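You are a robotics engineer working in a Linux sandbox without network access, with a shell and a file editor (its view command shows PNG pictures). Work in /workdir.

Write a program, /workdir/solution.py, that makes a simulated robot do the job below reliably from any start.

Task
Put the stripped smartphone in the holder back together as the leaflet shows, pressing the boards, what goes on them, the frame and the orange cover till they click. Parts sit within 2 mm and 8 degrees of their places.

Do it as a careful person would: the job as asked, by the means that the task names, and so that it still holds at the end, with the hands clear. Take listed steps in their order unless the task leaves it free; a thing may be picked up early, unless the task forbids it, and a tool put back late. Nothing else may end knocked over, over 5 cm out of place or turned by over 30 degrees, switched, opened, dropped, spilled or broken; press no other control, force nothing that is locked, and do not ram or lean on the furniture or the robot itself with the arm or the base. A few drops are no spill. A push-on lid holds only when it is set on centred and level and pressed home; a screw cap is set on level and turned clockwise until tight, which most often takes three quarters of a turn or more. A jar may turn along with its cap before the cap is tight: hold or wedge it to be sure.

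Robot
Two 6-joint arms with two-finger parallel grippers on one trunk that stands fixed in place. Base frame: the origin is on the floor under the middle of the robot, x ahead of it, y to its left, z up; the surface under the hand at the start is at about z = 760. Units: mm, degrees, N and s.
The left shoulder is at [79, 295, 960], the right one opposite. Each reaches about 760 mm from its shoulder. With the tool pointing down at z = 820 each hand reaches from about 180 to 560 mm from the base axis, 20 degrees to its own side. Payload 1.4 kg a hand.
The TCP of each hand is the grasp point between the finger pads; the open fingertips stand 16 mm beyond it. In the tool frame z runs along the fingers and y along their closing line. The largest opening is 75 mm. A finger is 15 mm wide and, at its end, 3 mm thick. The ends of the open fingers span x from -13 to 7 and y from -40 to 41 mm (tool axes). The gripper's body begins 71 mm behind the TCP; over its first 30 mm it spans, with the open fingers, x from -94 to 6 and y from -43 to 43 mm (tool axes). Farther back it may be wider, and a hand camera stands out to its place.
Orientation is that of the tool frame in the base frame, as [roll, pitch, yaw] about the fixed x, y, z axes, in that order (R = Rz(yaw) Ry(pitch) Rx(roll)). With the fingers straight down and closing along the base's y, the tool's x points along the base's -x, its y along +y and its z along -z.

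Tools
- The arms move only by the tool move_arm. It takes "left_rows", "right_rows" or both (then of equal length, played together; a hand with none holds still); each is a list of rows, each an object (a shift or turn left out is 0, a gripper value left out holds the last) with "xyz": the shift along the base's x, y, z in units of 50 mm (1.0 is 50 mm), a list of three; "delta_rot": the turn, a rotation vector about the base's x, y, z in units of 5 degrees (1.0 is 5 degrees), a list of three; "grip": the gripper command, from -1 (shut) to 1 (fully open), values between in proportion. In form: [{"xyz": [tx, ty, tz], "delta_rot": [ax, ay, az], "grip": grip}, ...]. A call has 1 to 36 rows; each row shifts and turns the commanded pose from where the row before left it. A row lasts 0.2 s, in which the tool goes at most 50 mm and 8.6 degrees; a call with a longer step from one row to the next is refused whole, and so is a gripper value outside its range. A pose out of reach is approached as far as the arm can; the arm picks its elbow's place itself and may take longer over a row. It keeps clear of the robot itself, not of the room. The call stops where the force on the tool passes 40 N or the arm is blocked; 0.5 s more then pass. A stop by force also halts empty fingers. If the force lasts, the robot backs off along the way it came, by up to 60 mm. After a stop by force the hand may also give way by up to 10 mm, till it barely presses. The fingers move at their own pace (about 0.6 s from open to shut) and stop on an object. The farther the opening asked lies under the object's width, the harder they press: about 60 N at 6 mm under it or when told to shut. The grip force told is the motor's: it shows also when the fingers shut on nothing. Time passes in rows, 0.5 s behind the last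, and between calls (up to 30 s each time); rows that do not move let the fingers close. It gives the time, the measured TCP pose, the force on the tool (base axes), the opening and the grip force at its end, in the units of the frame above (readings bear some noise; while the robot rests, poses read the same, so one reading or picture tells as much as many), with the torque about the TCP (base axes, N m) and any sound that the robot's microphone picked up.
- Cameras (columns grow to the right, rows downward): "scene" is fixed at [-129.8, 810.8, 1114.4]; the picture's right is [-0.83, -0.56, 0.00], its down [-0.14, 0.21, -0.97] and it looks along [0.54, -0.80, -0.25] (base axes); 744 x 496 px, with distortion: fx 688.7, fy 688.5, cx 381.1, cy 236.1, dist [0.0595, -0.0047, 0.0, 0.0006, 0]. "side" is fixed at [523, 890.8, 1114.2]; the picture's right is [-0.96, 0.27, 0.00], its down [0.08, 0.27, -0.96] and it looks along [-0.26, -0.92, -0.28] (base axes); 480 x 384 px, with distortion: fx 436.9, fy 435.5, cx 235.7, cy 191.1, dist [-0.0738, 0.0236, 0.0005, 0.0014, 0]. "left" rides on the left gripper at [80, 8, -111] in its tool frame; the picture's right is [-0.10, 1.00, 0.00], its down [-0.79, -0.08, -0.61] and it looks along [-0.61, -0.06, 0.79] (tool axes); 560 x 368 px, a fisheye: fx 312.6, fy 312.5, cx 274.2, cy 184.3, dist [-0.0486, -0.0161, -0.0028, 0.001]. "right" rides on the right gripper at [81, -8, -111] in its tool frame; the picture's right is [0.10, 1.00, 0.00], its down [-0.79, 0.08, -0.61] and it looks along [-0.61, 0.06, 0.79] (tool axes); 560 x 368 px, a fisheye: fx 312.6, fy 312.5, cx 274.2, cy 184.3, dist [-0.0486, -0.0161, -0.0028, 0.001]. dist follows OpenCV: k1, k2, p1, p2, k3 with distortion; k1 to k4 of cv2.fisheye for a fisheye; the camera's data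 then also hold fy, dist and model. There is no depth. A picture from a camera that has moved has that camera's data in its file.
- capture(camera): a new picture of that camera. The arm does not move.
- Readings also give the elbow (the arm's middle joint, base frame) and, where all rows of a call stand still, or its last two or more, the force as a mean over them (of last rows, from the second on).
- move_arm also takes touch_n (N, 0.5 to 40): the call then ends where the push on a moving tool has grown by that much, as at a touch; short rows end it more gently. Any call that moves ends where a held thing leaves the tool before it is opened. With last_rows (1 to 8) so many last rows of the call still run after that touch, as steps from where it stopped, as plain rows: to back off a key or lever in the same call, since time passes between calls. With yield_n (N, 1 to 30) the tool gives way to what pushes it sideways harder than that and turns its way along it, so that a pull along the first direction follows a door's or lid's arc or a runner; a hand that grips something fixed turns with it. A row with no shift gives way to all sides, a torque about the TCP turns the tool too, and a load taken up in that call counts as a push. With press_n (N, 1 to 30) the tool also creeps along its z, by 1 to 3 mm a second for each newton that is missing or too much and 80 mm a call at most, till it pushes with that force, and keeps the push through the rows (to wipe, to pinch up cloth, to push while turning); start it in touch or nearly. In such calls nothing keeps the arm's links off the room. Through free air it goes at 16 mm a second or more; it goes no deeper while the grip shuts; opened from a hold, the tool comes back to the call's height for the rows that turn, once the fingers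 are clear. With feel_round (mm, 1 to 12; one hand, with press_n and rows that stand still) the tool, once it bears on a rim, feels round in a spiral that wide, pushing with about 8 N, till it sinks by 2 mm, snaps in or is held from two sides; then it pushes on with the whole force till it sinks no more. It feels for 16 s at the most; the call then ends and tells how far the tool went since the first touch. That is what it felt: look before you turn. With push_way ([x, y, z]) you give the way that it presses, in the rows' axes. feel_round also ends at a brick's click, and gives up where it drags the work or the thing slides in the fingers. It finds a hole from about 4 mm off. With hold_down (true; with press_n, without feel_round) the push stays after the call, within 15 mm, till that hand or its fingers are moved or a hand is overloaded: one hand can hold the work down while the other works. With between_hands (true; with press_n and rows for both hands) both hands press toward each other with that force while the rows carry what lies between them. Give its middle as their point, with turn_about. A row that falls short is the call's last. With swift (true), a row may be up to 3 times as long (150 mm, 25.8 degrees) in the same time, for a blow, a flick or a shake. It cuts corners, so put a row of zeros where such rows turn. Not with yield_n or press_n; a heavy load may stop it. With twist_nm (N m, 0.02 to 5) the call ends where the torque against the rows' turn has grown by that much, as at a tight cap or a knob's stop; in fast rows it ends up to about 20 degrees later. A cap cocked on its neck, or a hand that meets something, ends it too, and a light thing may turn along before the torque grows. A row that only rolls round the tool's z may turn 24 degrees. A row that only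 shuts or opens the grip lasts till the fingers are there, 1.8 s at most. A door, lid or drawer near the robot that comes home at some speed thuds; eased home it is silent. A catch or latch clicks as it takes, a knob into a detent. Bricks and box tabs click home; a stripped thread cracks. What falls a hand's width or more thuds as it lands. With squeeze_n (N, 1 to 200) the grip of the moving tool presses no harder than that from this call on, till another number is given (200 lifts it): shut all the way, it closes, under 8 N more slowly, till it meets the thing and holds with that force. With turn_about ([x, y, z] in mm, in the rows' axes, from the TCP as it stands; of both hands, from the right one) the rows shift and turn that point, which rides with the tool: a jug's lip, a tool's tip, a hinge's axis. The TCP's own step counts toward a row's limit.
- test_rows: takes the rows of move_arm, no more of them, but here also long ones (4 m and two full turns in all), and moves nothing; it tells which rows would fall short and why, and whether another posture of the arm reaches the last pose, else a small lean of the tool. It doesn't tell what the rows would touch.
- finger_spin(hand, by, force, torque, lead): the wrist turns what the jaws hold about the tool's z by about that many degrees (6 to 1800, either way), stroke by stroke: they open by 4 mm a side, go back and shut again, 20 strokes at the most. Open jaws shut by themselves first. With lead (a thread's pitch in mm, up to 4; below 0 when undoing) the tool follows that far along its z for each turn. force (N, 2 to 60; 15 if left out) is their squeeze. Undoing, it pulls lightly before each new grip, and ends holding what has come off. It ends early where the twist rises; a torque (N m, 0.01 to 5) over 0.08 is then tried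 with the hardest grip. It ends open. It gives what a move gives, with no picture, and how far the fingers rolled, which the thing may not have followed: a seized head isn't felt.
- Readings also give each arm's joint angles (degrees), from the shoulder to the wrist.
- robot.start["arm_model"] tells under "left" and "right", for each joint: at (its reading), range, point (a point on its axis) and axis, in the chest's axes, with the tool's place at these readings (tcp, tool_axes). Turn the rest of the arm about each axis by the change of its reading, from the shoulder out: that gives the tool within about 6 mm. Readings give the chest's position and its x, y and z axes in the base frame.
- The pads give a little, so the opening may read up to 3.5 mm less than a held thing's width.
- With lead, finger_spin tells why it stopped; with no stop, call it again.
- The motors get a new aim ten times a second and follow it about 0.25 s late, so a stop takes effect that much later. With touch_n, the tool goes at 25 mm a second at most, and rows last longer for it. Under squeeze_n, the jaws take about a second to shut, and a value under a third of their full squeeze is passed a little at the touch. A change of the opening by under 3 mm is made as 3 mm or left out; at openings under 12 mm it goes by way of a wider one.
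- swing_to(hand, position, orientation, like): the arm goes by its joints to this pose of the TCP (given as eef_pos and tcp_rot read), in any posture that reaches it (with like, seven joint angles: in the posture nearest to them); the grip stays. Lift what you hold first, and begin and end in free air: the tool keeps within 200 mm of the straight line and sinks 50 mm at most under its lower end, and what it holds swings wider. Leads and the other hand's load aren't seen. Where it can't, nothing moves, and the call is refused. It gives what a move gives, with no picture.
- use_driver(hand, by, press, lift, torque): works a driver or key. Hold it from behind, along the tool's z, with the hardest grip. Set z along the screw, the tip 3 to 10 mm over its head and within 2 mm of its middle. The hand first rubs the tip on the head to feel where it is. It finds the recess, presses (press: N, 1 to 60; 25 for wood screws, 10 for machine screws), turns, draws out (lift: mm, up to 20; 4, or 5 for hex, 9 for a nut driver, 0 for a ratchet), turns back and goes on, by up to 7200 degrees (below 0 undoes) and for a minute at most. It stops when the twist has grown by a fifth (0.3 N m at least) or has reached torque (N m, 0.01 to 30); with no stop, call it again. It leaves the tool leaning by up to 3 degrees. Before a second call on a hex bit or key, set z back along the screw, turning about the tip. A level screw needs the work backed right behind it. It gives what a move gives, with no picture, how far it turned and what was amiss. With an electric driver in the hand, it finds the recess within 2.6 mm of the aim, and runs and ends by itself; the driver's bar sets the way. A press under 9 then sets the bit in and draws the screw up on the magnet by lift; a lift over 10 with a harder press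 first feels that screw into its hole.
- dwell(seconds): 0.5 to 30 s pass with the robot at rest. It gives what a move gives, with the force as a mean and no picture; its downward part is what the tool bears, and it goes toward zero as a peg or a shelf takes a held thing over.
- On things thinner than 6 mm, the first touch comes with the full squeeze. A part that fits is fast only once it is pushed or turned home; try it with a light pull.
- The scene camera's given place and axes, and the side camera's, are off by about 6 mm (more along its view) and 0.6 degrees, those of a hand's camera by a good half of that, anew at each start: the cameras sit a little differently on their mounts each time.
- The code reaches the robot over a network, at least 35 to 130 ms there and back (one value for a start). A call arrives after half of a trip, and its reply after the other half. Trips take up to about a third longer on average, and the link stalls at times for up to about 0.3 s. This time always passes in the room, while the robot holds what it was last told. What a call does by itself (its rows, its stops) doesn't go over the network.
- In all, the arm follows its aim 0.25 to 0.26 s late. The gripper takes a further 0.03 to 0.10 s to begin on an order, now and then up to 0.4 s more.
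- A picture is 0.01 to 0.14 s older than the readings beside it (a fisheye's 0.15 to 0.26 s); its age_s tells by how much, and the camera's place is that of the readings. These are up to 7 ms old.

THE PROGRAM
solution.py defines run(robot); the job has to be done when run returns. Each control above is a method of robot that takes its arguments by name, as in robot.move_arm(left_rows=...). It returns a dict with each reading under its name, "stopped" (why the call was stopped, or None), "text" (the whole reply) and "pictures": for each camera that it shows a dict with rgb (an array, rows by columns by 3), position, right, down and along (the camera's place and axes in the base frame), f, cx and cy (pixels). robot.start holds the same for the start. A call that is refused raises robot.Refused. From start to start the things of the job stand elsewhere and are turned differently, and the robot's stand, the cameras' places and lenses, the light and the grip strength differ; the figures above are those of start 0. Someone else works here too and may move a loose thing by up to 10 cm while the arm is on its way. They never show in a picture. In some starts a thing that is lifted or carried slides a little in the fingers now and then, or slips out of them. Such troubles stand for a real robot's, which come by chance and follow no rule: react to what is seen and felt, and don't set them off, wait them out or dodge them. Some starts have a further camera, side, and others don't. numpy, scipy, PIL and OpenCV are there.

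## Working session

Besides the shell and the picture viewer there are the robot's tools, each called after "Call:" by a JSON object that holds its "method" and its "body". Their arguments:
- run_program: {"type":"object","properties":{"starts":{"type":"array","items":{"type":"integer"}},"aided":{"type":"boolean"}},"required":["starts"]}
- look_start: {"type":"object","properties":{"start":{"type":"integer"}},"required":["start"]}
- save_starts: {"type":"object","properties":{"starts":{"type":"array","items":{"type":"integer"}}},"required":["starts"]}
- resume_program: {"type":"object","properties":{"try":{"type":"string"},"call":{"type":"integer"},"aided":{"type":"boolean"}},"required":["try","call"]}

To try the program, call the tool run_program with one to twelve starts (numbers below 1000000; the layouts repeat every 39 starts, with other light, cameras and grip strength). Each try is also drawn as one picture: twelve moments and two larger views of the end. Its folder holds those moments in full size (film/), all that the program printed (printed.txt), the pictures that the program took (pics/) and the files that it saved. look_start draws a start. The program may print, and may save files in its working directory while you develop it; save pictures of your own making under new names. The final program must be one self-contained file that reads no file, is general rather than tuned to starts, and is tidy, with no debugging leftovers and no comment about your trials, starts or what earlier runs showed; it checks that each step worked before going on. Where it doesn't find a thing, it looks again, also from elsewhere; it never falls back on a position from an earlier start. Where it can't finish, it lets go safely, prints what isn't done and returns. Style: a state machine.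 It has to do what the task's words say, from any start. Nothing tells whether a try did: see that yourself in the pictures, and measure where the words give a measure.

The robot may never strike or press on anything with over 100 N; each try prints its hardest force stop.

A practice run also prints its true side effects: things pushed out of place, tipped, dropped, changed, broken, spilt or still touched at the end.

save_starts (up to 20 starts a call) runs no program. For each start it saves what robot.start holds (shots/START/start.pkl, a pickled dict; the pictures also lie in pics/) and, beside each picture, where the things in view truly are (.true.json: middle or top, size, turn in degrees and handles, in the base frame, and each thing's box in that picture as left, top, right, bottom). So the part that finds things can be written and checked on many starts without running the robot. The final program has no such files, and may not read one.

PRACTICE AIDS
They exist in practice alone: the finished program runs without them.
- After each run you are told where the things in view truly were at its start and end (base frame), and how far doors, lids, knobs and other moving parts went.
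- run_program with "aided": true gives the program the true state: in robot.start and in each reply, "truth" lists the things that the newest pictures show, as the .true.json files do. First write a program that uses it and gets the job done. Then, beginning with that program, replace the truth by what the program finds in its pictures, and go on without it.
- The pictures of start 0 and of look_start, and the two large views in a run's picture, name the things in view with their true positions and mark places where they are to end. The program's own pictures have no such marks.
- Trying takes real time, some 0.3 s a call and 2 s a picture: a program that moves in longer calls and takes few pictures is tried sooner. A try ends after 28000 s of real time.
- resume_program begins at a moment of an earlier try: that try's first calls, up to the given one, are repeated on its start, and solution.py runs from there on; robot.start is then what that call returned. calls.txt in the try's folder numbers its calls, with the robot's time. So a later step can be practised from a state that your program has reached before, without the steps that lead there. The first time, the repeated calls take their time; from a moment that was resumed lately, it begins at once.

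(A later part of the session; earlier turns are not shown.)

View /tmp/a.png

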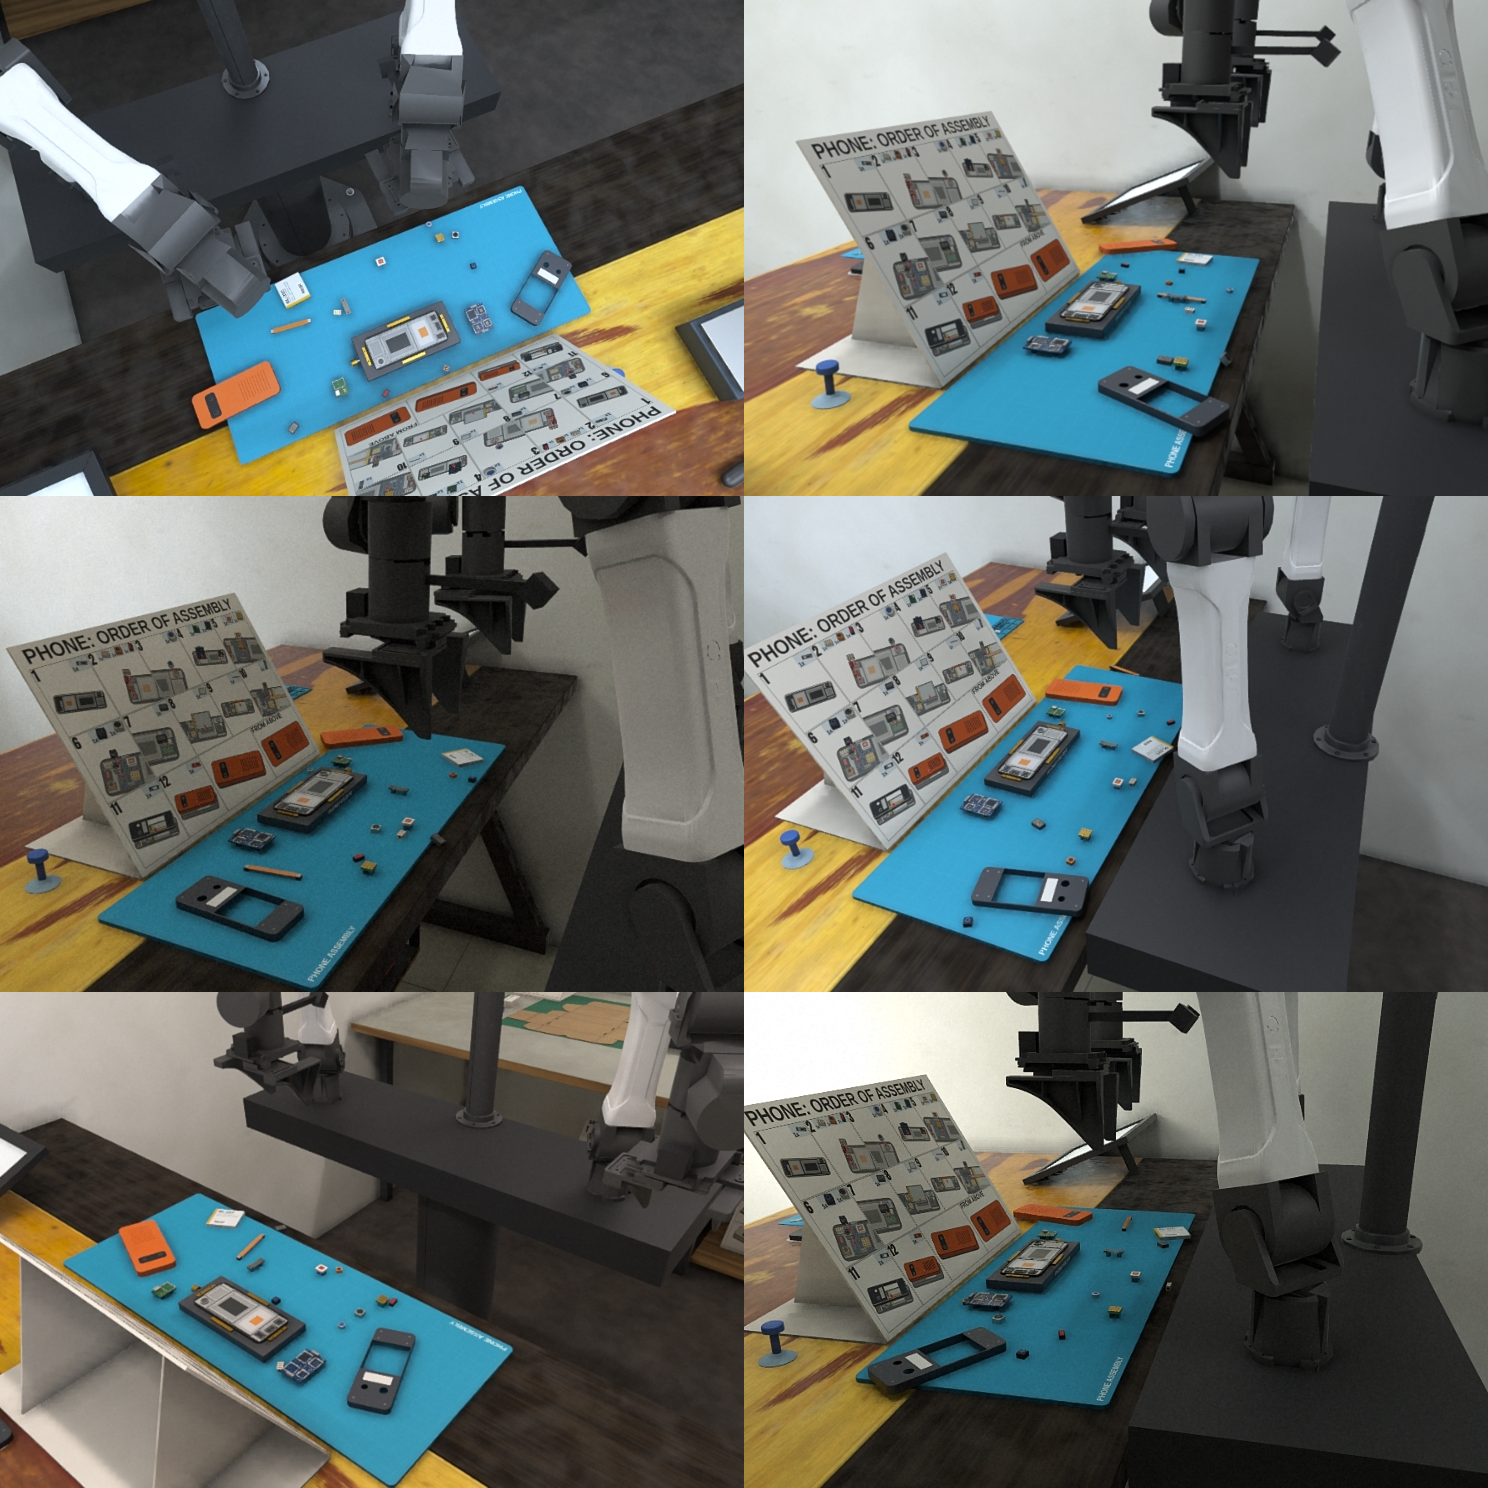

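View /tmp/b.png

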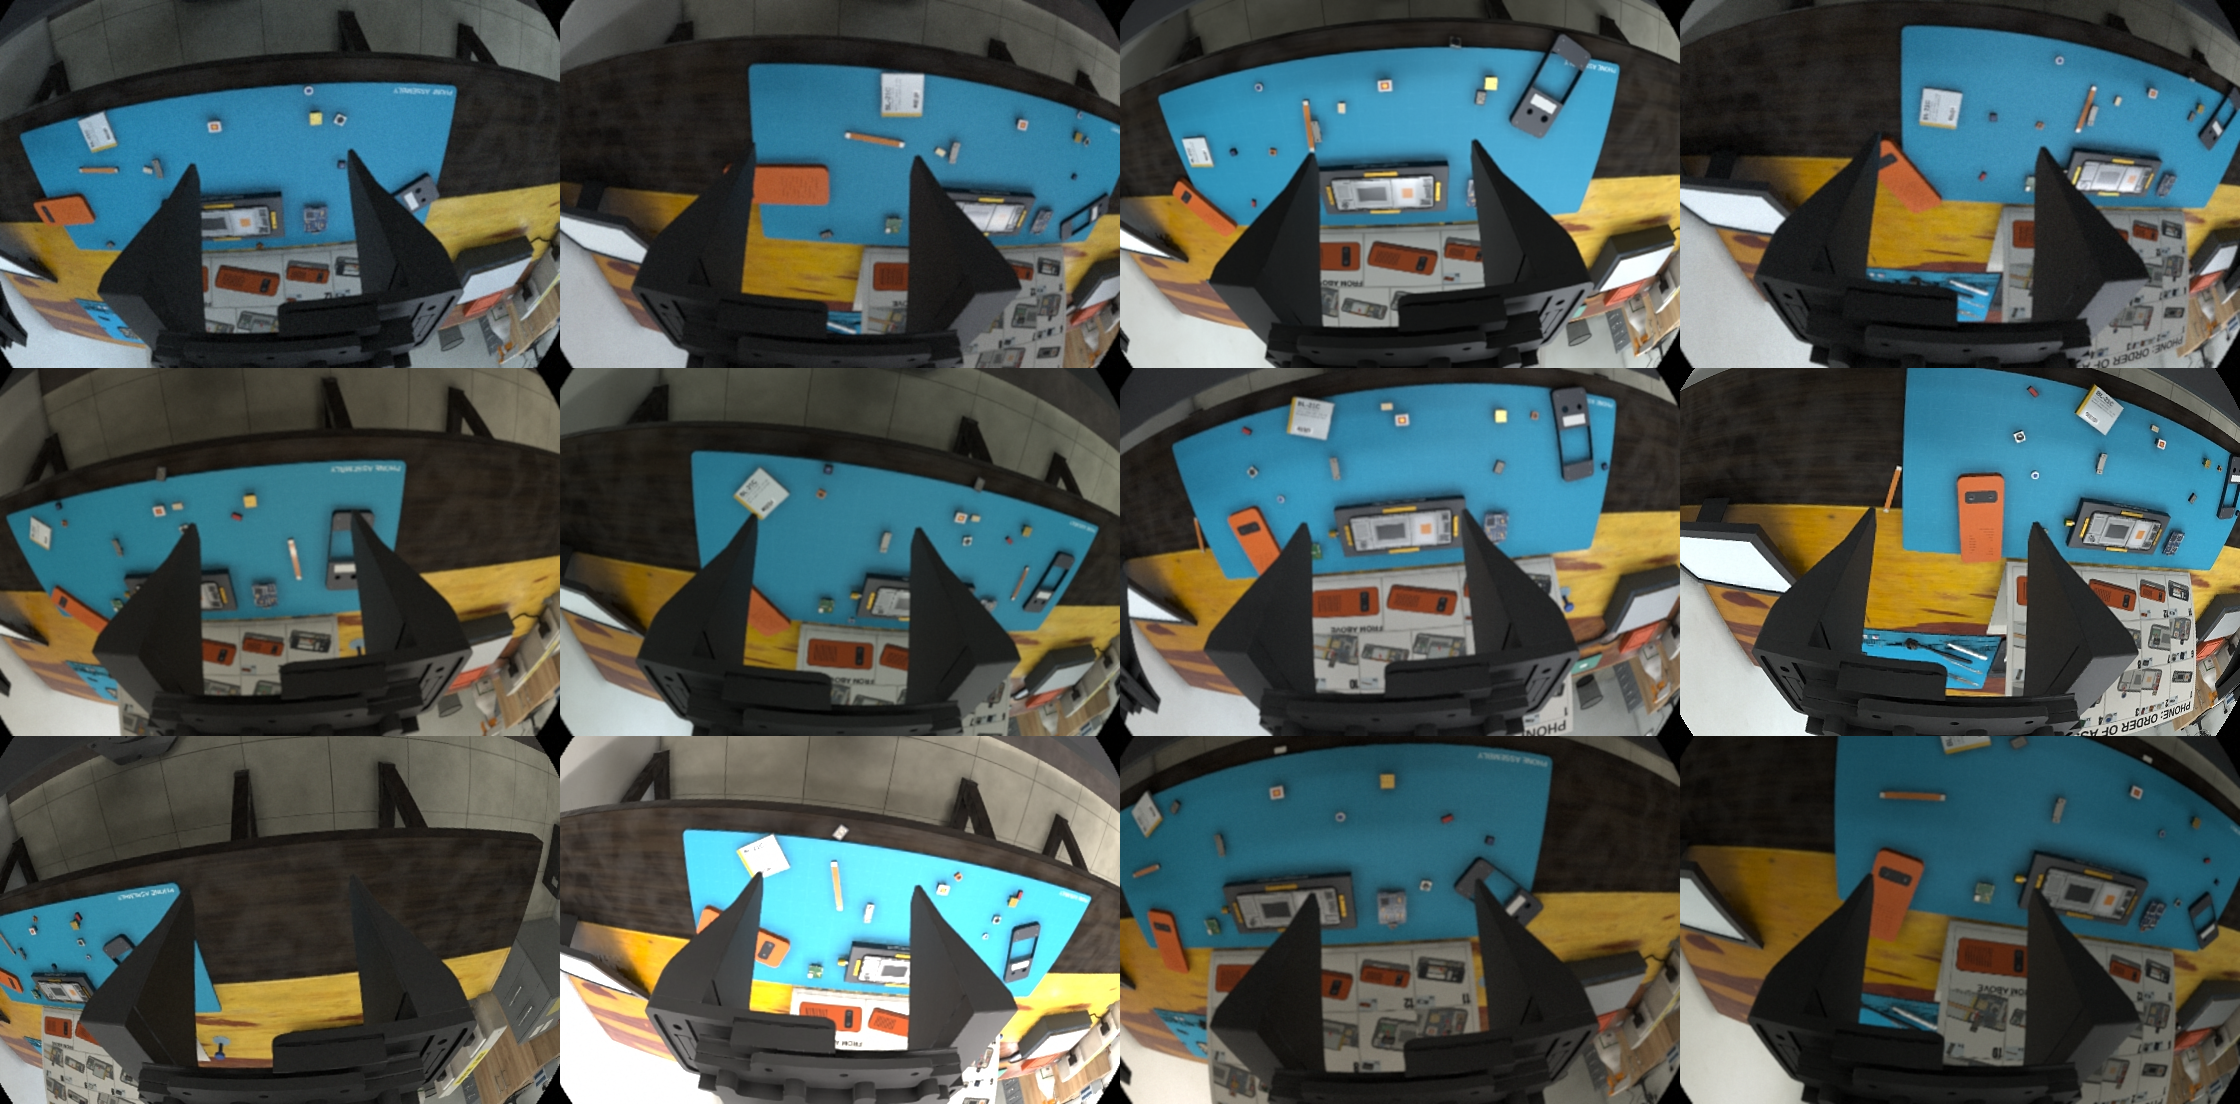

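Call:
{"method": "look_start", "body": {"start": 1}}

```text
t: 0.0
left_eef_pos: [286.2, 173.7, 994.4]
left_tcp_rot: [179.8, 0.4, 179.8]
left_force: [0.4, -0.1, -0.2]
left_ft_torque: [0.04, -0.04, 0.0]
left_width: 75.0
left_grasp_force: 0.1
left_joint angles: [25.3, 5.5, 0.0, 95.5, 78.7, 90.3, 25.0]
left_elbow: [100.9, 280.9, 1223.0]
right_eef_pos: [312.2, -122.6, 995.1]
right_tcp_rot: [179.5, 0.8, -179.8]
right_force: [-0.9, -0.6, 0.1]
right_ft_torque: [0.02, 0.0, 0.01]
right_width: 75.0
right_grasp_force: 0.0
right_joint angles: [30.9, 15.4, 0.0, 83.5, 80.2, 90.0, 30.8]
right_elbow: [137.1, -254.0, 1215.0]
chest position: [0.0, 0.2, 959.9]
chest axes: [[1.0, 0.0004, 0.0], [-0.0004, 1.0, 0.0], [0.0, 0.0, 1.0]]
pictures: runs/003_start1/pics/000_scene.png, runs/003_start1/pics/000_right.png, runs/003_start1/pics/000_left.png, runs/003_start1/pics/000_side.png
```

```bash
cd /workdir; cat > t2.py <<'E'
import json,glob,pickle,collections
import numpy as np
for s in range(39):
    D={}
    for f in glob.glob(f'shots/{s}/pics/*.true.json'):
        for t in json.load(open(f))['things']: D[t['name']]=t
    st=pickle.load(open(f'shots/{s}/start.pkl','rb'))
    o=np.array(D['logic board']['centre'][:2])
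    print(s,o,[int(v) for v in st['left_eef_pos']],[int(v) for v in st['right_eef_pos']],'scene',st['pictures']['scene']['position'].round(),st['pictures']['left']['rgb'].shape, round(st['pictures']['left']['f']), [int(v) for v in st['chest position']])
E
python3 t2.py
```

```text
0 [475. 175.] [324, 223, 994] [264, -72, 994] scene [-130.  811. 1114.] (368, 560, 3) 313 [0, 0, 959]
1 [525. 225.] [286, 173, 994] [312, -122, 995] scene [ 631.  -10. 1775.] (368, 560, 3) 313 [0, 0, 959]
2 [475. 125.] [269, 26, 996] [279, -277, 1022] scene [ 165.  799. 1108.] (368, 560, 3) 313 [0, 0, 959]
3 [575.  75.] [312, 114, 995] [329, -217, 994] scene [  95.  705. 1204.] (368, 560, 3) 313 [0, 0, 960]
4 [425. 225.] [257, 89, 1028] [277, -185, 1019] scene [ -17.  794. 1362.] (368, 560, 3) 313 [0, 0, 959]
5 [575. 125.] [271, 453, 992] [300, -144, 994] scene [ 993.  589. 1398.] (368, 560, 3) 313 [0, 0, 960]
6 [425.  75.] [266, 65, 995] [307, -245, 994] scene [  73.  828. 1126.] (368, 560, 3) 313 [0, 0, 959]
7 [525.  75.] [269, 51, 995] [294, -262, 1034] scene [ 264.  839. 1106.] (368, 560, 3) 313 [0, 0, 960]
8 [575. 225.] [300, 142, 995] [256, -88, 1019] scene [ 224.  958. 1143.] (368, 560, 3) 313 [0, 0, 959]
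9 [525. 275.] [327, 219, 994] [264, -64, 994] scene [ -92.  894. 1116.] (368, 560, 3) 313 [0, 0, 960]
10 [475. 125.] [314, 111, 995] [301, -139, 994] scene [  11.  736. 1247.] (368, 560, 3) 313 [0, 0, 959]
11 [525. 275.] [328, 220, 994] [267, -49, 994] scene [  48.  944. 1078.] (368, 560, 3) 313 [0, 0, 960]
12 [575. 125.] [277, 438, 992] [292, -162, 994] scene [1042.  547. 1415.] (368, 560, 3) 313 [0, 0, 960]
13 [525. 275.] [316, 238, 994] [268, -44, 994] scene [ 170.  978. 1154.] (368, 560, 3) 313 [0, 0, 959]
14 [425.  75.] [273, 25, 996] [305, -307, 994] scene [ 688.  562. 1364.] (368, 560, 3) 313 [0, 0, 960]
15 [425. 175.] [266, 66, 995] [326, -220, 994] scene [  74.  888. 1194.] (368, 560, 3) 313 [0, 0, 960]
16 [575. 125.] [315, 115, 994] [281, -179, 1025] scene [ -21.  739. 1191.] (368, 560, 3) 313 [0, 0, 959]
17 [425. 175.] [273, 196, 1026] [263, -73, 994] scene [ 606.  645. 1465.] (368, 560, 3) 313 [0, 0, 960]
18 [575. 125.] [290, 419, 992] [332, -212, 994] scene [ 824.  749. 1256.] (368, 560, 3) 313 [0, 0, 960]
19 [575. 175.] [291, 161, 1027] [248, -116, 1026] scene [ 457.  301. 1828.] (368, 560, 3) 313 [0, 0, 960]
20 [525. 175.] [257, 93, 993] [330, -214, 994] scene [ 536.   32. 1863.] (368, 560, 3) 313 [0, 0, 960]
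21 [525. 125.] [271, 22, 996] [320, -230, 994] scene [ 949.  493. 1437.] (368, 560, 3) 313 [0, 0, 960]
22 [575. 125.] [287, 424, 992] [319, -230, 994] scene [ 369.  130. 1876.] (368, 560, 3) 313 [0, 0, 959]
23 [475. 125.] [268, 44, 995] [322, -228, 994] scene [   6.  680. 1404.] (368, 560, 3) 313 [0, 0, 960]
24 [475. 225.] [294, 160, 994] [270, -36, 994] scene [  42.  819. 1387.] (368, 560, 3) 313 [0, 0, 960]
25 [525. 125.] [304, 133, 995] [311, -119, 994] scene [ 601.   41. 1781.] (368, 560, 3) 313 [0, 0, 959]
26 [475. 225.] [287, 167, 994] [314, -114, 994] scene [-134.  858. 1228.] (368, 560, 3) 313 [0, 0, 959]
27 [475. 125.] [264, 62, 1020] [298, -147, 994] scene [ 561.  823. 1142.] (368, 560, 3) 313 [0, 0, 959]
28 [425. 225.] [282, 277, 994] [272, -36, 994] scene [ -88.  908. 1262.] (368, 560, 3) 313 [0, 0, 960]
29 [525. 175.] [306, 131, 995] [303, -137, 994] scene [ 113.  919. 1092.] (368, 560, 3) 313 [0, 0, 959]
30 [625. 225.] [227, 499, 993] [268, -55, 994] scene [1111.  326. 1488.] (368, 560, 3) 313 [0, 0, 960]
31 [625. 175.] [297, 154, 994] [282, -432, 990] scene [  94.  811. 1093.] (368, 560, 3) 313 [0, 0, 960]
32 [425.  75.] [307, 300, 1025] [260, -350, 1026] scene [ 357.  830. 1111.] (368, 560, 3) 313 [0, 0, 960]
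33 [625. 225.] [288, 166, 1021] [251, -103, 1018] scene [-145.  807. 1152.] (368, 560, 3) 313 [0, 0, 960]
34 [525. 175.] [269, 452, 992] [312, -119, 994] scene [  19.  888. 1076.] (368, 560, 3) 313 [0, 0, 959]
35 [475. 225.] [313, 290, 1019] [270, -42, 993] scene [ 134.  957. 1229.] (368, 560, 3) 313 [0, 0, 960]
36 [625. 125.] [280, 439, 1017] [301, -143, 995] scene [ 181.  280. 1808.] (368, 560, 3) 313 [0, 0, 960]
37 [575. 225.] [273, 194, 1033] [285, -429, 991] scene [-114.  751. 1186.] (368, 560, 3) 313 [0, 0, 960]
38 [525. 125.] [265, 60, 995] [297, -148, 993] scene [  40.  797. 1072.] (368, 560, 3) 313 [0, 0, 960]
```

```bash
cd /workdir; python3 -c "
import cv2,numpy as np,os
im=cv2.imread('runs/003_start1/pics/000_scene.png')
cv2.imwrite('/tmp/a.png',cv2.resize(im[170:496,150:744],None,fx=2,fy=2,interpolation=cv2.INTER_CUBIC))
"; ls runs/003_start1 runs/003_start1/pics runs
```

```text
runs:
003_start1

runs/003_start1:
pics

runs/003_start1/pics:
000_left.json
000_left.png
000_right.json
000_right.png
000_scene.json
000_scene.png
000_side.json
000_side.png
```

View /tmp/a.png

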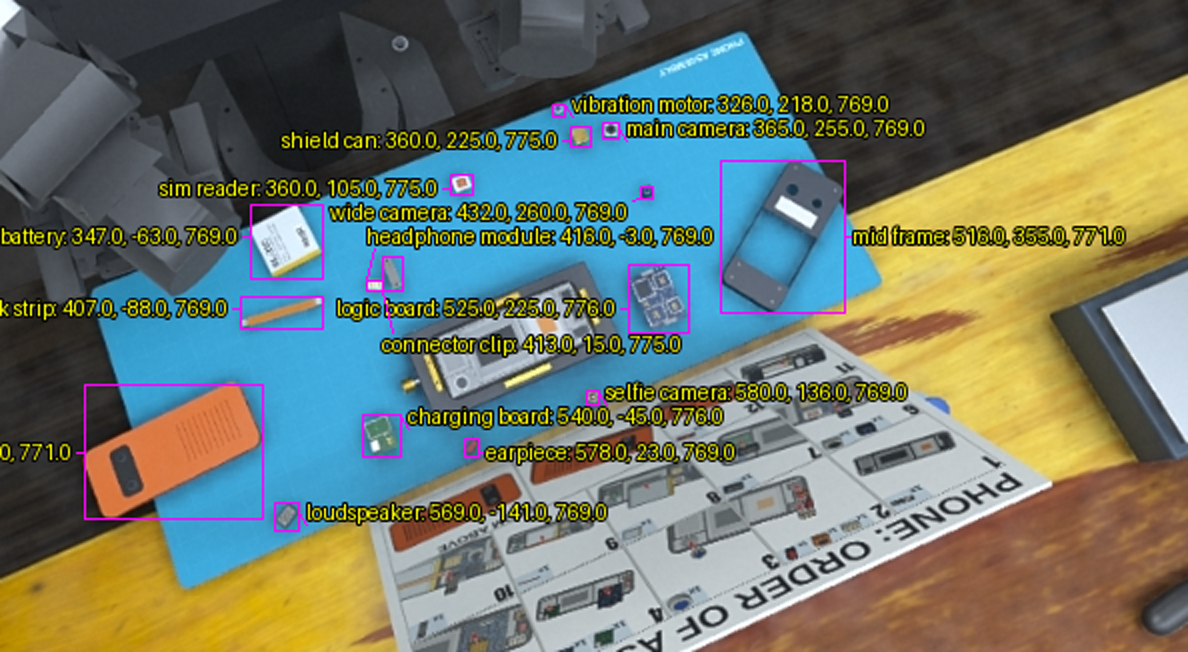

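```bash
cd /workdir; cat > solution.py <<'E'
import numpy as np, time, os, pickle
from scipy.spatial.transform import Rotation as Ro
def show(tag,r,h='left'):
    print(tag,r['t'],r[h+'_eef_pos'],r[h+'_tcp_rot'],r[h+'_force'],r[h+'_width'],r['stopped'],list(r.get('pictures',{})),flush=True)
def run(robot):
    print(os.getcwd(),os.listdir('.'),os.cpu_count(),[a for a in dir(robot) if not a.startswith('_')])
    t0=time.time()
    show('s',robot.start)
    r=robot.move_arm(left_rows=[{'xyz':[0,-1,-0.5]}]*3); show('a',r); print(r['text']); print(r.keys(),time.time()-t0)
    r=robot.move_arm(left_rows=[{'xyz':[0,0,0]}]); show('zero',r)
    r=robot.move_arm(left_rows=[{'xyz':[0,0,0]}]); show('zero',r)
    r=robot.move_arm(left_rows=[{'xyz':[0.5,0,-0.2]}]*4); show('b',r)
    for ax in range(3):
        for sg in (1,-1):
            for i in range(5):
                d=[0,0,0]; d[ax]=0.02*sg
                r=robot.move_arm(left_rows=[{'xyz':d}]); show(f'{ax} {sg}',r)
    print(time.time()-t0)
    r=robot.capture(camera='left'); print(r.keys(), r['text']); print(time.time()-t0)
    r=robot.dwell(seconds=2); show('dwell',r); print(r['text'])
    print(robot.test_rows(left_rows=[{'xyz':[5,0,0]}]))
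    print(robot.test_rows(left_rows=[{'delta_rot':[0,0,36]}]))
    open('test_out.txt','w').write('x')
E
```

```text
(no output)
```

Call:
{"method": "run_program", "body": {"starts": [0], "aided": true}}

```text
start 0: the program crashed; ended at 0 s after 1 calls; force stops 0; side effects: none; picture: runs/004_start0/film.png
truly, at the start (base frame, mm): earpiece middle [492.0, 318.0, 769.0], turned 104.0 degrees; selfie camera middle [405.0, -130.0, 769.0], turned 54.0 degrees; headphone module middle [312.0, -162.0, 769.0], turned -109.0 degrees; vibration motor middle [362.0, 91.0, 769.0], turned 52.0 degrees; slim battery middle [483.0, -216.0, 769.0], turned -177.0 degrees; logic board middle [475.0, 175.0, 776.0], turned -90.0 degrees; charging board middle [490.0, -95.0, 776.0], turned -90.0 degrees; main camera middle [452.0, 376.0, 766.0], turned 7.0 degrees; wide camera middle [476.0, 225.0, 769.0], turned -7.0 degrees; shield can middle [310.0, 175.0, 775.0], turned -90.0 degrees; sim reader middle [310.0, 55.0, 775.0], turned -90.0 degrees; loudspeaker middle [528.0, 175.0, 769.0], turned 100.0 degrees; link strip middle [292.0, 224.0, 769.0], turned 39.0 degrees; connector clip middle [363.0, -35.0, 775.0], turned -90.0 degrees; mid frame middle [385.0, 354.0, 771.0], turned 103.0 degrees; rear cover middle [403.0, -229.0, 771.0], turned -99.0 degrees
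truly, at the end (base frame, mm): earpiece middle [492.0, 318.0, 769.0], turned 104.0 degrees; selfie camera middle [405.0, -130.0, 769.0], turned 54.0 degrees; headphone module middle [312.0, -162.0, 769.0], turned -109.0 degrees; vibration motor middle [362.0, 91.0, 769.0], turned 52.0 degrees; slim battery middle [483.0, -216.0, 769.0], turned -177.0 degrees; logic board middle [475.0, 175.0, 776.0], turned -90.0 degrees; charging board middle [490.0, -95.0, 776.0], turned -90.0 degrees; main camera middle [452.0, 376.0, 766.0], turned 7.0 degrees; wide camera middle [476.0, 225.0, 769.0], turned -7.0 degrees; shield can middle [310.0, 175.0, 775.0], turned -90.0 degrees; sim reader middle [310.0, 55.0, 775.0], turned -90.0 degrees; loudspeaker middle [528.0, 175.0, 769.0], turned 100.0 degrees; link strip middle [292.0, 224.0, 769.0], turned 39.0 degrees; connector clip middle [363.0, -35.0, 775.0], turned -90.0 degrees; mid frame middle [385.0, 354.0, 771.0], turned 103.0 degrees; rear cover middle [403.0, -229.0, 771.0], turned -99.0 degrees
/workdir/runs/004_start0 ['.link', 'solution.py', 'printed.txt', 'pics'] 2 ['Refused', 'start']
s 0.0 [324.9, 223.4, 994.3] [-179.3, 0.2, 179.9] [-0.6, 0.6, -0.4] 74.9 None ['scene', 'right', 'left', 'side']
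Traceback (most recent call last):
  File "solution.py", line 9, in run
    r=robot.move_arm(left_rows=[{'xyz':[0,-1,-0.5]}]*3); show('a',r); print(r['text']); print(r.keys(),time.time()-t0)
Refused: row 1 steps farther than a row can; nothing moved
```

```bash
cd /workdir; sed -i "s/\[0,-1,-0.5\]}\]\*3/[0,-0.75,-0.375]}]*4/" solution.py
```

```text
(no output)
```

Call:
{"method": "run_program", "body": {"starts": [0]}}

```text
start 0: the program ran to its end; ended at 32 s after 38 calls; force stops 0; side effects: none; picture: runs/005_start0/film.png
truly, at the start (base frame, mm): earpiece middle [492.0, 318.0, 769.0], turned 104.0 degrees; selfie camera middle [405.0, -130.0, 769.0], turned 54.0 degrees; headphone module middle [312.0, -162.0, 769.0], turned -109.0 degrees; vibration motor middle [362.0, 91.0, 769.0], turned 52.0 degrees; slim battery middle [483.0, -216.0, 769.0], turned -177.0 degrees; logic board middle [475.0, 175.0, 776.0], turned -90.0 degrees; charging board middle [490.0, -95.0, 776.0], turned -90.0 degrees; main camera middle [452.0, 376.0, 766.0], turned 7.0 degrees; wide camera middle [476.0, 225.0, 769.0], turned -7.0 degrees; shield can middle [310.0, 175.0, 775.0], turned -90.0 degrees; sim reader middle [310.0, 55.0, 775.0], turned -90.0 degrees; loudspeaker middle [528.0, 175.0, 769.0], turned 100.0 degrees; link strip middle [292.0, 224.0, 769.0], turned 39.0 degrees; connector clip middle [363.0, -35.0, 775.0], turned -90.0 degrees; mid frame middle [385.0, 354.0, 771.0], turned 103.0 degrees; rear cover middle [403.0, -229.0, 771.0], turned -99.0 degrees
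truly, at the end (base frame, mm): earpiece middle [492.0, 318.0, 769.0], turned 104.0 degrees; selfie camera middle [405.0, -130.0, 769.0], turned 54.0 degrees; headphone module middle [312.0, -162.0, 769.0], turned -109.0 degrees; vibration motor middle [362.0, 91.0, 769.0], turned 52.0 degrees; slim battery middle [483.0, -216.0, 769.0], turned -177.0 degrees; logic board middle [475.0, 175.0, 776.0], turned -90.0 degrees; charging board middle [490.0, -95.0, 776.0], turned -90.0 degrees; main camera middle [452.0, 376.0, 766.0], turned 7.0 degrees; wide camera middle [476.0, 225.0, 769.0], turned -7.0 degrees; shield can middle [310.0, 175.0, 775.0], turned -90.0 degrees; sim reader middle [310.0, 55.0, 775.0], turned -90.0 degrees; loudspeaker middle [528.0, 175.0, 769.0], turned 100.0 degrees; link strip middle [292.0, 224.0, 769.0], turned 39.0 degrees; connector clip middle [363.0, -35.0, 775.0], turned -90.0 degrees; mid frame middle [385.0, 354.0, 771.0], turned 103.0 degrees; rear cover middle [403.0, -229.0, 771.0], turned -99.0 degrees
.5, -0.9, -180.0] [-4.0, 1.4, -2.1] 74.9 None []
2 1 22.4 [421.8, 74.3, 874.9] [-179.4, -0.8, -180.0] [-3.2, 1.9, -1.1] 74.9 None []
2 1 23.2 [423.4, 73.5, 877.5] [-179.3, -0.5, 180.0] [-1.6, 0.6, -2.0] 74.9 None []
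2 1 24.0 [423.0, 73.3, 877.9] [-179.3, -0.5, 179.9] [-1.6, 1.3, -2.8] 74.9 None []
2 1 24.9 [423.9, 73.2, 879.8] [-179.2, -0.4, 180.0] [-4.0, 1.9, -2.4] 74.9 None []
2 -1 25.6 [424.5, 73.4, 880.2] [-179.2, -0.3, -180.0] [0.5, 0.3, 0.0] 74.9 None []
2 -1 26.5 [424.5, 73.1, 880.2] [-179.2, -0.3, -180.0] [0.9, -1.2, 0.0] 74.9 None []
2 -1 27.2 [424.9, 73.1, 880.2] [-179.1, -0.2, -180.0] [6.8, -4.5, 1.5] 74.9 None []
2 -1 28.1 [423.7, 73.3, 878.7] [-179.2, -0.4, -180.0] [5.3, -3.0, 0.9] 74.9 None []
2 -1 28.9 [423.6, 73.5, 878.4] [-179.3, -0.5, -180.0] [1.5, -0.3, 0.0] 74.9 None []
13.304585695266724
dict_keys(['stopped', 'text', 'taken', 'pictures']) taken
14.409321069717407
dwell 31.6 [423.6, 73.6, 878.5] [-179.3, -0.5, -180.0] [1.7, -0.5, 1.3] 74.9 None []
t: 31.6
left_eef_pos: [423.6, 73.6, 878.5]
left_tcp_rot: [-179.3, -0.5, -180.0]
left_force: [1.7, -0.5, 1.3]
left_mean force: [1.43, -0.74, 0.25]
left_ft_torque: [0.01, 0.02, -0.01]
left_width: 74.9
left_grasp_force: 0.1
left_joint angles: [28.7, 47.6, 0.0, 60.6, 71.8, 89.1, 28.7]
left_elbow: [249.0, 197.1, 1138.0]
right_eef_pos: [264.1, -72.1, 994.3]
right_tcp_rot: [180.0, 0.3, -179.7]
right_force: [-0.3, -0.1, -0.5]
right_mean force: [-0.12, -0.11, -0.07]
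right_ft_torque: [-0.01, -0.02, -0.02]
right_width: 74.9
right_grasp_force: 0.0
right_joint angles: [42.7, 14.2, 0.0, 85.3, 80.3, 90.2, 42.4]
right_elbow: [122.1, -243.0, 1215.9]
chest position: [-0.1, 0.1, 959.9]
chest axes: [[1.0, 0.0, 0.0], [0.0, 1.0, 0.0], [0.0, 0.0, 1.0]]
{'stopped': None, 'text': 'left hand would fall short: row 1 (row 1: joint 4 at its end (1 is at the shoulder); short by 201.0 mm and 0.0 degrees; no clear posture reaches the last pose from here)', 'left hand would fall short': 'row 1 (row 1: joint 4 at its end (1 is at the shoulder); short by 201.0 mm and 0.0 degrees; no clear posture reaches the last pose from here)', 'pictures': {}}
{'stopped': None, 'text': 'left hand would fall short: row 1 (row 1: joint 6 at its end (1 is at the shoulder); short by 1.0 mm and 89.0 degrees; no clear posture reaches the last pose from here)', 'left hand would fall short': 'row 1 (row 1: joint 6 at its end (1 is at the shoulder); short by 1.0 mm and 89.0 degrees; no clear posture reaches the last pose from here)', 'pictures': {}}
```

```bash
cd /workdir; cat runs/005_start0/printed.txt | cut -c1-200 | grep -v "^right\|^chest" | head -52; ls runs/005_start0 runs/005_start0/*/; head -5 runs/005_start0/calls.txt
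```

```text
/workdir/runs/005_start0 ['.link', 'solution.py', 'printed.txt', 'pics'] 2 ['Refused', 'start']
s 0.0 [324.9, 223.4, 994.3] [-179.3, 0.2, 179.9] [-0.6, 0.6, -0.4] 74.9 None ['scene', 'right', 'left', 'side']
a 1.4 [322.0, 74.3, 921.7] [-178.9, -0.2, 179.7] [-2.3, 2.5, 0.0] 74.9 None []
t: 1.4
left_eef_pos: [322.0, 74.3, 921.7]
left_tcp_rot: [-178.9, -0.2, 179.7]
left_force: [-2.3, 2.5, 0.0]
left_ft_torque: [0.02, 0.06, -0.07]
left_width: 74.9
left_grasp_force: 0.0
left_joint angles: [36.0, 24.4, 0.0, 88.1, 67.0, 89.0, 35.7]
left_elbow: [164.9, 224.1, 1200.0]
left joints allow a turn about the tool's z of: [10.0, -80.0]
dict_keys(['stopped', 'text', 't', 'left_eef_pos', 'left_tcp_rot', 'left_force', 'left_ft_torque', 'left_width', 'left_grasp_force', 'left_joint angles', 'left_elbow', 'right_eef_pos', 'right_tcp_rot'
zero 2.2 [321.8, 74.1, 921.8] [-178.9, -0.3, 179.6] [-3.4, 2.0, -0.7] 74.9 None []
zero 3.0 [321.8, 74.0, 921.8] [-178.9, -0.3, 179.6] [-2.4, 1.2, 0.1] 74.9 None []
b 4.5 [424.1, 70.0, 882.8] [-178.6, 0.7, -179.9] [-8.6, 3.4, -1.9] 74.9 None []
0 1 5.3 [424.6, 69.9, 883.0] [-178.6, 0.6, -179.9] [-6.2, 2.1, -1.0] 74.9 None []
0 1 6.1 [425.8, 69.8, 883.1] [-178.7, 0.5, -179.9] [-7.1, 3.8, -1.0] 74.9 None []
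0 1 6.9 [427.4, 70.1, 882.2] [-178.7, 0.6, -179.9] [-5.1, 2.9, -0.7] 74.9 None []
0 1 7.9 [427.7, 70.0, 882.7] [-178.6, 0.6, -179.9] [-3.5, 2.2, -1.3] 74.9 None []
0 1 8.7 [428.7, 70.7, 882.1] [-178.7, 0.6, -179.9] [-8.3, 4.0, -1.5] 74.9 None []
0 -1 9.5 [429.2, 70.4, 882.6] [-178.6, 0.7, -179.9] [-4.0, 1.9, -0.2] 74.9 None []
0 -1 10.4 [429.2, 70.2, 882.6] [-178.6, 0.7, -179.9] [0.2, -0.4, 0.4] 74.9 None []
0 -1 11.2 [429.2, 70.0, 882.9] [-178.6, 0.7, -179.9] [1.1, -1.7, 0.7] 74.9 None []
0 -1 12.0 [426.1, 71.0, 880.2] [-178.9, 0.1, -180.0] [1.6, -1.7, 1.0] 74.9 None []
0 -1 12.8 [424.3, 71.7, 878.6] [-179.1, -0.2, -180.0] [1.9, -1.7, 0.5] 74.9 None []
1 1 13.6 [424.2, 72.9, 877.7] [-179.2, -0.3, -179.9] [7.6, -4.3, 0.9] 74.9 None []
1 1 14.4 [423.4, 73.3, 876.4] [-179.3, -0.5, -179.9] [3.3, -3.5, 0.2] 74.9 None []
1 1 15.2 [423.1, 73.9, 875.3] [-179.3, -0.7, -179.9] [3.6, -2.1, 0.4] 74.9 None []
1 1 16.0 [422.2, 74.4, 873.5] [-179.4, -0.8, -179.9] [4.1, -2.8, 1.1] 74.9 None []
1 1 16.8 [422.2, 75.6, 873.6] [-179.5, -0.9, -179.9] [4.4, -2.7, -0.5] 74.9 None []
1 -1 17.6 [422.0, 75.5, 873.6] [-179.5, -0.9, -179.9] [2.8, -1.5, -0.1] 74.9 None []
1 -1 18.4 [422.0, 75.5, 873.6] [-179.5, -0.9, -179.9] [2.8, -2.5, 0.1] 74.9 None []
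1 -1 19.2 [421.8, 75.0, 873.9] [-179.5, -0.9, -179.9] [2.0, -1.5, -0.2] 74.9 None []
1 -1 20.0 [421.3, 74.3, 873.9] [-179.5, -0.9, -180.0] [1.8, -1.5, -1.1] 74.9 None []
1 -1 20.8 [421.2, 74.4, 873.9] [-179.5, -0.9, -180.0] [-1.2, 1.0, -0.9] 74.9 None []
2 1 21.6 [421.5, 74.1, 874.8] [-179.5, -0.9, -180.0] [-4.0, 1.4, -2.1] 74.9 None []
2 1 22.4 [421.8, 74.3, 874.9] [-179.4, -0.8, -180.0] [-3.2, 1.9, -1.1] 74.9 None []
2 1 23.2 [423.4, 73.5, 877.5] [-179.3, -0.5, 180.0] [-1.6, 0.6, -2.0] 74.9 None []
2 1 24.0 [423.0, 73.3, 877.9] [-179.3, -0.5, 179.9] [-1.6, 1.3, -2.8] 74.9 None []
2 1 24.9 [423.9, 73.2, 879.8] [-179.2, -0.4, 180.0] [-4.0, 1.9, -2.4] 74.9 None []
2 -1 25.6 [424.5, 73.4, 880.2] [-179.2, -0.3, -180.0] [0.5, 0.3, 0.0] 74.9 None []
2 -1 26.5 [424.5, 73.1, 880.2] [-179.2, -0.3, -180.0] [0.9, -1.2, 0.0] 74.9 None []
2 -1 27.2 [424.9, 73.1, 880.2] [-179.1, -0.2, -180.0] [6.8, -4.5, 1.5] 74.9 None []
2 -1 28.1 [423.7, 73.3, 878.7] [-179.2, -0.4, -180.0] [5.3, -3.0, 0.9] 74.9 None []
2 -1 28.9 [423.6, 73.5, 878.4] [-179.3, -0.5, -180.0] [1.5, -0.3, 0.0] 74.9 None []
13.304585695266724
dict_keys(['stopped', 'text', 'taken', 'pictures']) taken
14.409321069717407
dwell 31.6 [423.6, 73.6, 878.5] [-179.3, -0.5, -180.0] [1.7, -0.5, 1.3] 74.9 None []
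t: 31.6
runs/005_start0:
calls.txt
film
film.png
pics
printed.txt
solution.py
test_out.txt

runs/005_start0/film/:
00_0s.png
01_5s.png
02_5s.png
03_10s.png
04_10s.png
05_16s.png
06_16s.png
07_22s.png
08_22s.png
09_27s.png
10_27s.png
11_32s.png

runs/005_start0/pics/:
000_left.json
000_left.png
000_right.json
000_right.png
000_scene.json
000_scene.png
000_side.json
000_side.png
040_left.json
040_left.png
1 1.4 s move_arm
2 2.2 s move_arm
3 3.0 s move_arm
4 4.5 s move_arm
5 5.3 s move_arm
```

```bash
mkdir -p /workdir/dev; cd /workdir/dev; cat > kin.py <<'E'
import numpy as np, math
from scipy.spatial.transform import Rotation as Ro
def rot(axis, a):
    x,y,z=axis; c,s=math.cos(a),math.sin(a); t=1-c
    return np.array([[t*x*x+c,t*x*y-s*z,t*x*z+s*y],[t*x*y+s*z,t*y*y+c,t*y*z-s*x],[t*x*z-s*y,t*y*z+s*x,t*z*z+c]])
def T(R=None,p=(0,0,0)):
    M=np.eye(4)
    if R is not None: M[:3,:3]=R
    M[:3,3]=p; return M
def inv(M): return T(M[:3,:3].T,-M[:3,:3].T@M[:3,3])
def rpy(v): return Ro.from_euler('xyz',v,degrees=True).as_matrix()
def rv(R): return Ro.from_matrix(R).as_rotvec()
def Rv(v): return Ro.from_rotvec(v).as_matrix()
def Rx(d): return rot((1,0,0),math.radians(d))
def Ry(d): return rot((0,1,0),math.radians(d))
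def Rz(d): return rot((0,0,1),math.radians(d))
DOWN=np.diag([-1.,1,-1])
J=[0,1,3,4,5,6]
class Kin:
    def __init__(s,start,hand):
        m=start['arm_model'][hand]; C=np.array(start['chest axes']).T; c=np.array(start['chest position'])
        s.q0=np.radians(np.array(m['at'])[J]); s.lim=np.radians(np.array(m['range'])[J])
        s.pt=np.array(m['point'])[J]@C.T+c; s.ax=np.array(m['axis'])[J]@C.T; s.ax/=np.linalg.norm(s.ax,axis=1)[:,None]
        s.M=T(Ro.from_matrix(C@np.array(m['tool_axes']).T).as_matrix(),C@np.array(m['tcp'])+c)
    def fk(s,q,jac=False):
        R=np.eye(3);p=np.zeros(3);A=[];P=[]
        for i in range(6):
            A.append(R@s.ax[i]);P.append(R@s.pt[i]+p)
            r=rot(s.ax[i],q[i]-s.q0[i]); p=p+R@(s.pt[i]-r@s.pt[i]); R=R@r
        M=T(R,p)@s.M
        if not jac: return M
        A=np.array(A);P=np.array(P)
        return M,np.vstack([np.cross(A,M[:3,3]-P).T,A.T]),P
    def ik(s,G,q,n=40,margin=0.0):
        q=np.array(q,float);W=np.array([1,1,1,200,200,200.])
        for i in range(n):
            M,Jm,_=s.fk(q,True); e=np.r_[G[:3,3]-M[:3,3],rv(G[:3,:3]@M[:3,:3].T)]*W
            if np.linalg.norm(e)<0.005: break
            A=Jm*W[:,None]; dq=np.linalg.solve(A.T@A+np.eye(6)*(1+np.linalg.norm(e)*5),A.T@e)
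            dq*=min(1,0.5/np.abs(dq).max())
            q=np.clip(q+dq,s.lim[:,0]+margin,s.lim[:,1]-margin)
        return q,np.linalg.norm(e)
E
cat > reach.py <<'E'
from kin import *
import pickle
st=pickle.load(open('../shots/0/start.pkl','rb'))
k=Kin(st,'right')
q=k.q0.copy(); q[0]=0;q[5]=0;q[1]=0;q[2]=np.pi/2;q[3]=np.radians(90);q[4]=np.pi/2
M,Jm,P=k.fk(q,True); print(P.round(1),M.round(3),Jm[3:].T.round(3))
def best(p,R):
    b=None
    for q6 in (-1.5,0,1.5):
        q0=np.array([math.atan2(p[1]+300,p[0]-60),1.2,0.7,1.0,1.57,q6])
        q,e=k.ik(T(R,p),q0,60)
        if b is None or e<b[1]: b=(q,e)
    return b
for hx,hy in [(430,-65),(480,-15),(530,-15),(580,-15),(580,-65),(630,-15),(630,-80)]:
    out=[]
    for name,f in [('y0',lambda t:Ry(-t)@DOWN),('x+',lambda t:Rx(t)@Rz(90)@DOWN),('x-',lambda t:Rx(t)@Rz(-90)@DOWN),('x+y',lambda t:Ry(-t)@Rz(90)@DOWN),('x-y',lambda t:Ry(-t)@Rz(-90)@DOWN)]:
        ok=[t for t in range(0,80,5) if best((hx,hy,800),f(t))[1]<0.5]
        out.append((name,ok[:1],ok[-1:]))
    print(hx,hy,out)
E
python3 reach.py
```

```text
[[  60.  -299.9  919. ]
 [  80.  -299.8  959.9]
 [  80.  -299.9 1223.9]
 [ 325.  -299.7 1283.8]
 [ 364.5 -299.7 1209.9]
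 [ 325.  -299.8 1174.5]] [[-1.000000e+00 -0.000000e+00  0.000000e+00  2.809660e+02]
 [-0.000000e+00  1.000000e+00 -0.000000e+00 -2.997450e+02]
 [-0.000000e+00 -0.000000e+00 -1.000000e+00  1.043613e+03]
 [ 0.000000e+00  0.000000e+00  0.000000e+00  1.000000e+00]] [[ 0.  0.  1.]
 [-0.  1.  0.]
 [-0.  1. -0.]
 [-0.  1.  0.]
 [-1. -0.  0.]
 [-0. -0. -1.]]
430 -65 [('y0', [0], [75]), ('x+', [0], [75]), ('x-', [0], [70]), ('x+y', [0], [75]), ('x-y', [0], [75])]
480 -15 [('y0', [5], [75]), ('x+', [5], [75]), ('x-', [10], [55]), ('x+y', [5], [75]), ('x-y', [50], [75])]
530 -15 [('y0', [20], [75]), ('x+', [20], [75]), ('x-', [0], [60]), ('x+y', [15], [75]), ('x-y', [0], [75])]
580 -15 [('y0', [30], [75]), ('x+', [45], [75]), ('x-', [30], [65]), ('x+y', [25], [75]), ('x-y', [15], [75])]
580 -65 [('y0', [25], [75]), ('x+', [40], [75]), ('x-', [20], [75]), ('x+y', [20], [75]), ('x-y', [10], [75])]
630 -15 [('y0', [40], [75]), ('x+', [], []), ('x-', [], []), ('x+y', [40], [75]), ('x-y', [25], [75])]
630 -80 [('y0', [35], [75]), ('x+', [], []), ('x-', [], []), ('x+y', [30], [75]), ('x-y', [20], [75])]
```

```bash
cd /workdir/dev; cat > xl.py <<'E'
# exploration helpers
import sys,pickle,time
from kin import *
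class X:
    def __init__(s,robot):
        s.r=robot; s.last=robot.start; s.log=[]; s.pics=[]
        s.kin={h:Kin(robot.start,h) for h in('left','right')}
        s.cmd={h:s.pose(h) for h in s.kin}
    def pose(s,h): return T(rpy(s.last[h+'_tcp_rot']),s.last[h+'_eef_pos'])
    def q(s,h): return np.radians(np.array(s.last[h+'_joint angles'])[J])
    def rows(s,h,Gs,grip=None,**kw):
        rows=[];C=s.cmd[h]
        for G in Gs:
            r={'xyz':((G[:3,3]-C[:3,3])/50).tolist(),'delta_rot':(np.degrees(rv(G[:3,:3]@C[:3,:3].T))/5).tolist()}
            if grip is not None: r['grip']=grip
            rows.append(r);C=G
        for i in range(0,len(rows),36):
            s.last=s.r.move_arm(**{h+'_rows':rows[i:i+36]},**kw)
            if s.last['stopped']: break
        s.cmd[h]=C
        s.log.append(dict(h=h,cmd=C,kw=kw,grip=grip,r={k:v for k,v in s.last.items() if k!='pictures'}))
        return s.last
    def go(s,h,G,step=35,turn=7,grip=None,**kw):
        C=s.cmd[h]; d=G[:3,3]-C[:3,3]; w=rv(G[:3,:3]@C[:3,:3].T)
        n=max(1,int(np.ceil(max(np.linalg.norm(d)/step,np.degrees(np.linalg.norm(w))/turn))))
        return s.rows(h,[T(Rv(w*i/n)@C[:3,:3],C[:3,3]+d*i/n) for i in range(1,n+1)],grip,**kw)
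    def snap(s,cam,tag=''):
        p=s.r.capture(camera=cam)['pictures'][cam]
        s.pics.append(dict(p,cam=cam,tag=tag,r={k:v for k,v in s.last.items() if k not in('pictures','arm_model')},cmd=dict(s.cmd)))
        return p
    def save(s):
        pickle.dump(dict(log=s.log,pics=s.pics,start=s.r.start),open('x.pkl','wb'))
E
cat > ../solution.py <<'E'
import sys; sys.path.insert(0,'/workdir/dev')
from xl import *
def run(robot):
    x=X(robot); h='left'
    o=np.array([475,125,0.])
    x.go(h,T(DOWN,o+[-100,-100,900]))
    # phone
    for dy,dz,pt in [(-140,850,10),(-140,810,10),(-105,810,10),(-175,810,10)]:
        x.go(h,T(Ry(-pt)@DOWN,o+[0 if pt else -30,dy,dz])); x.snap(h,'phone'); print(x.last['left_eef_pos'],x.last['stopped'])
    x.go(h,T(Ry(-10)@DOWN,o+[-40,-140,900]))
    for z in (900,970,1040):
        for dy in (0,-140,-280) if z!=970 else (-280,-140,0):
            x.go(h,T(Ry(-55)@DOWN,o+[60+(z-900)*0.5,dy,z])); x.snap(h,'leaf'); print(x.last['left_eef_pos'],x.last['stopped'])
    x.save()
E
```

```text
(no output)
```

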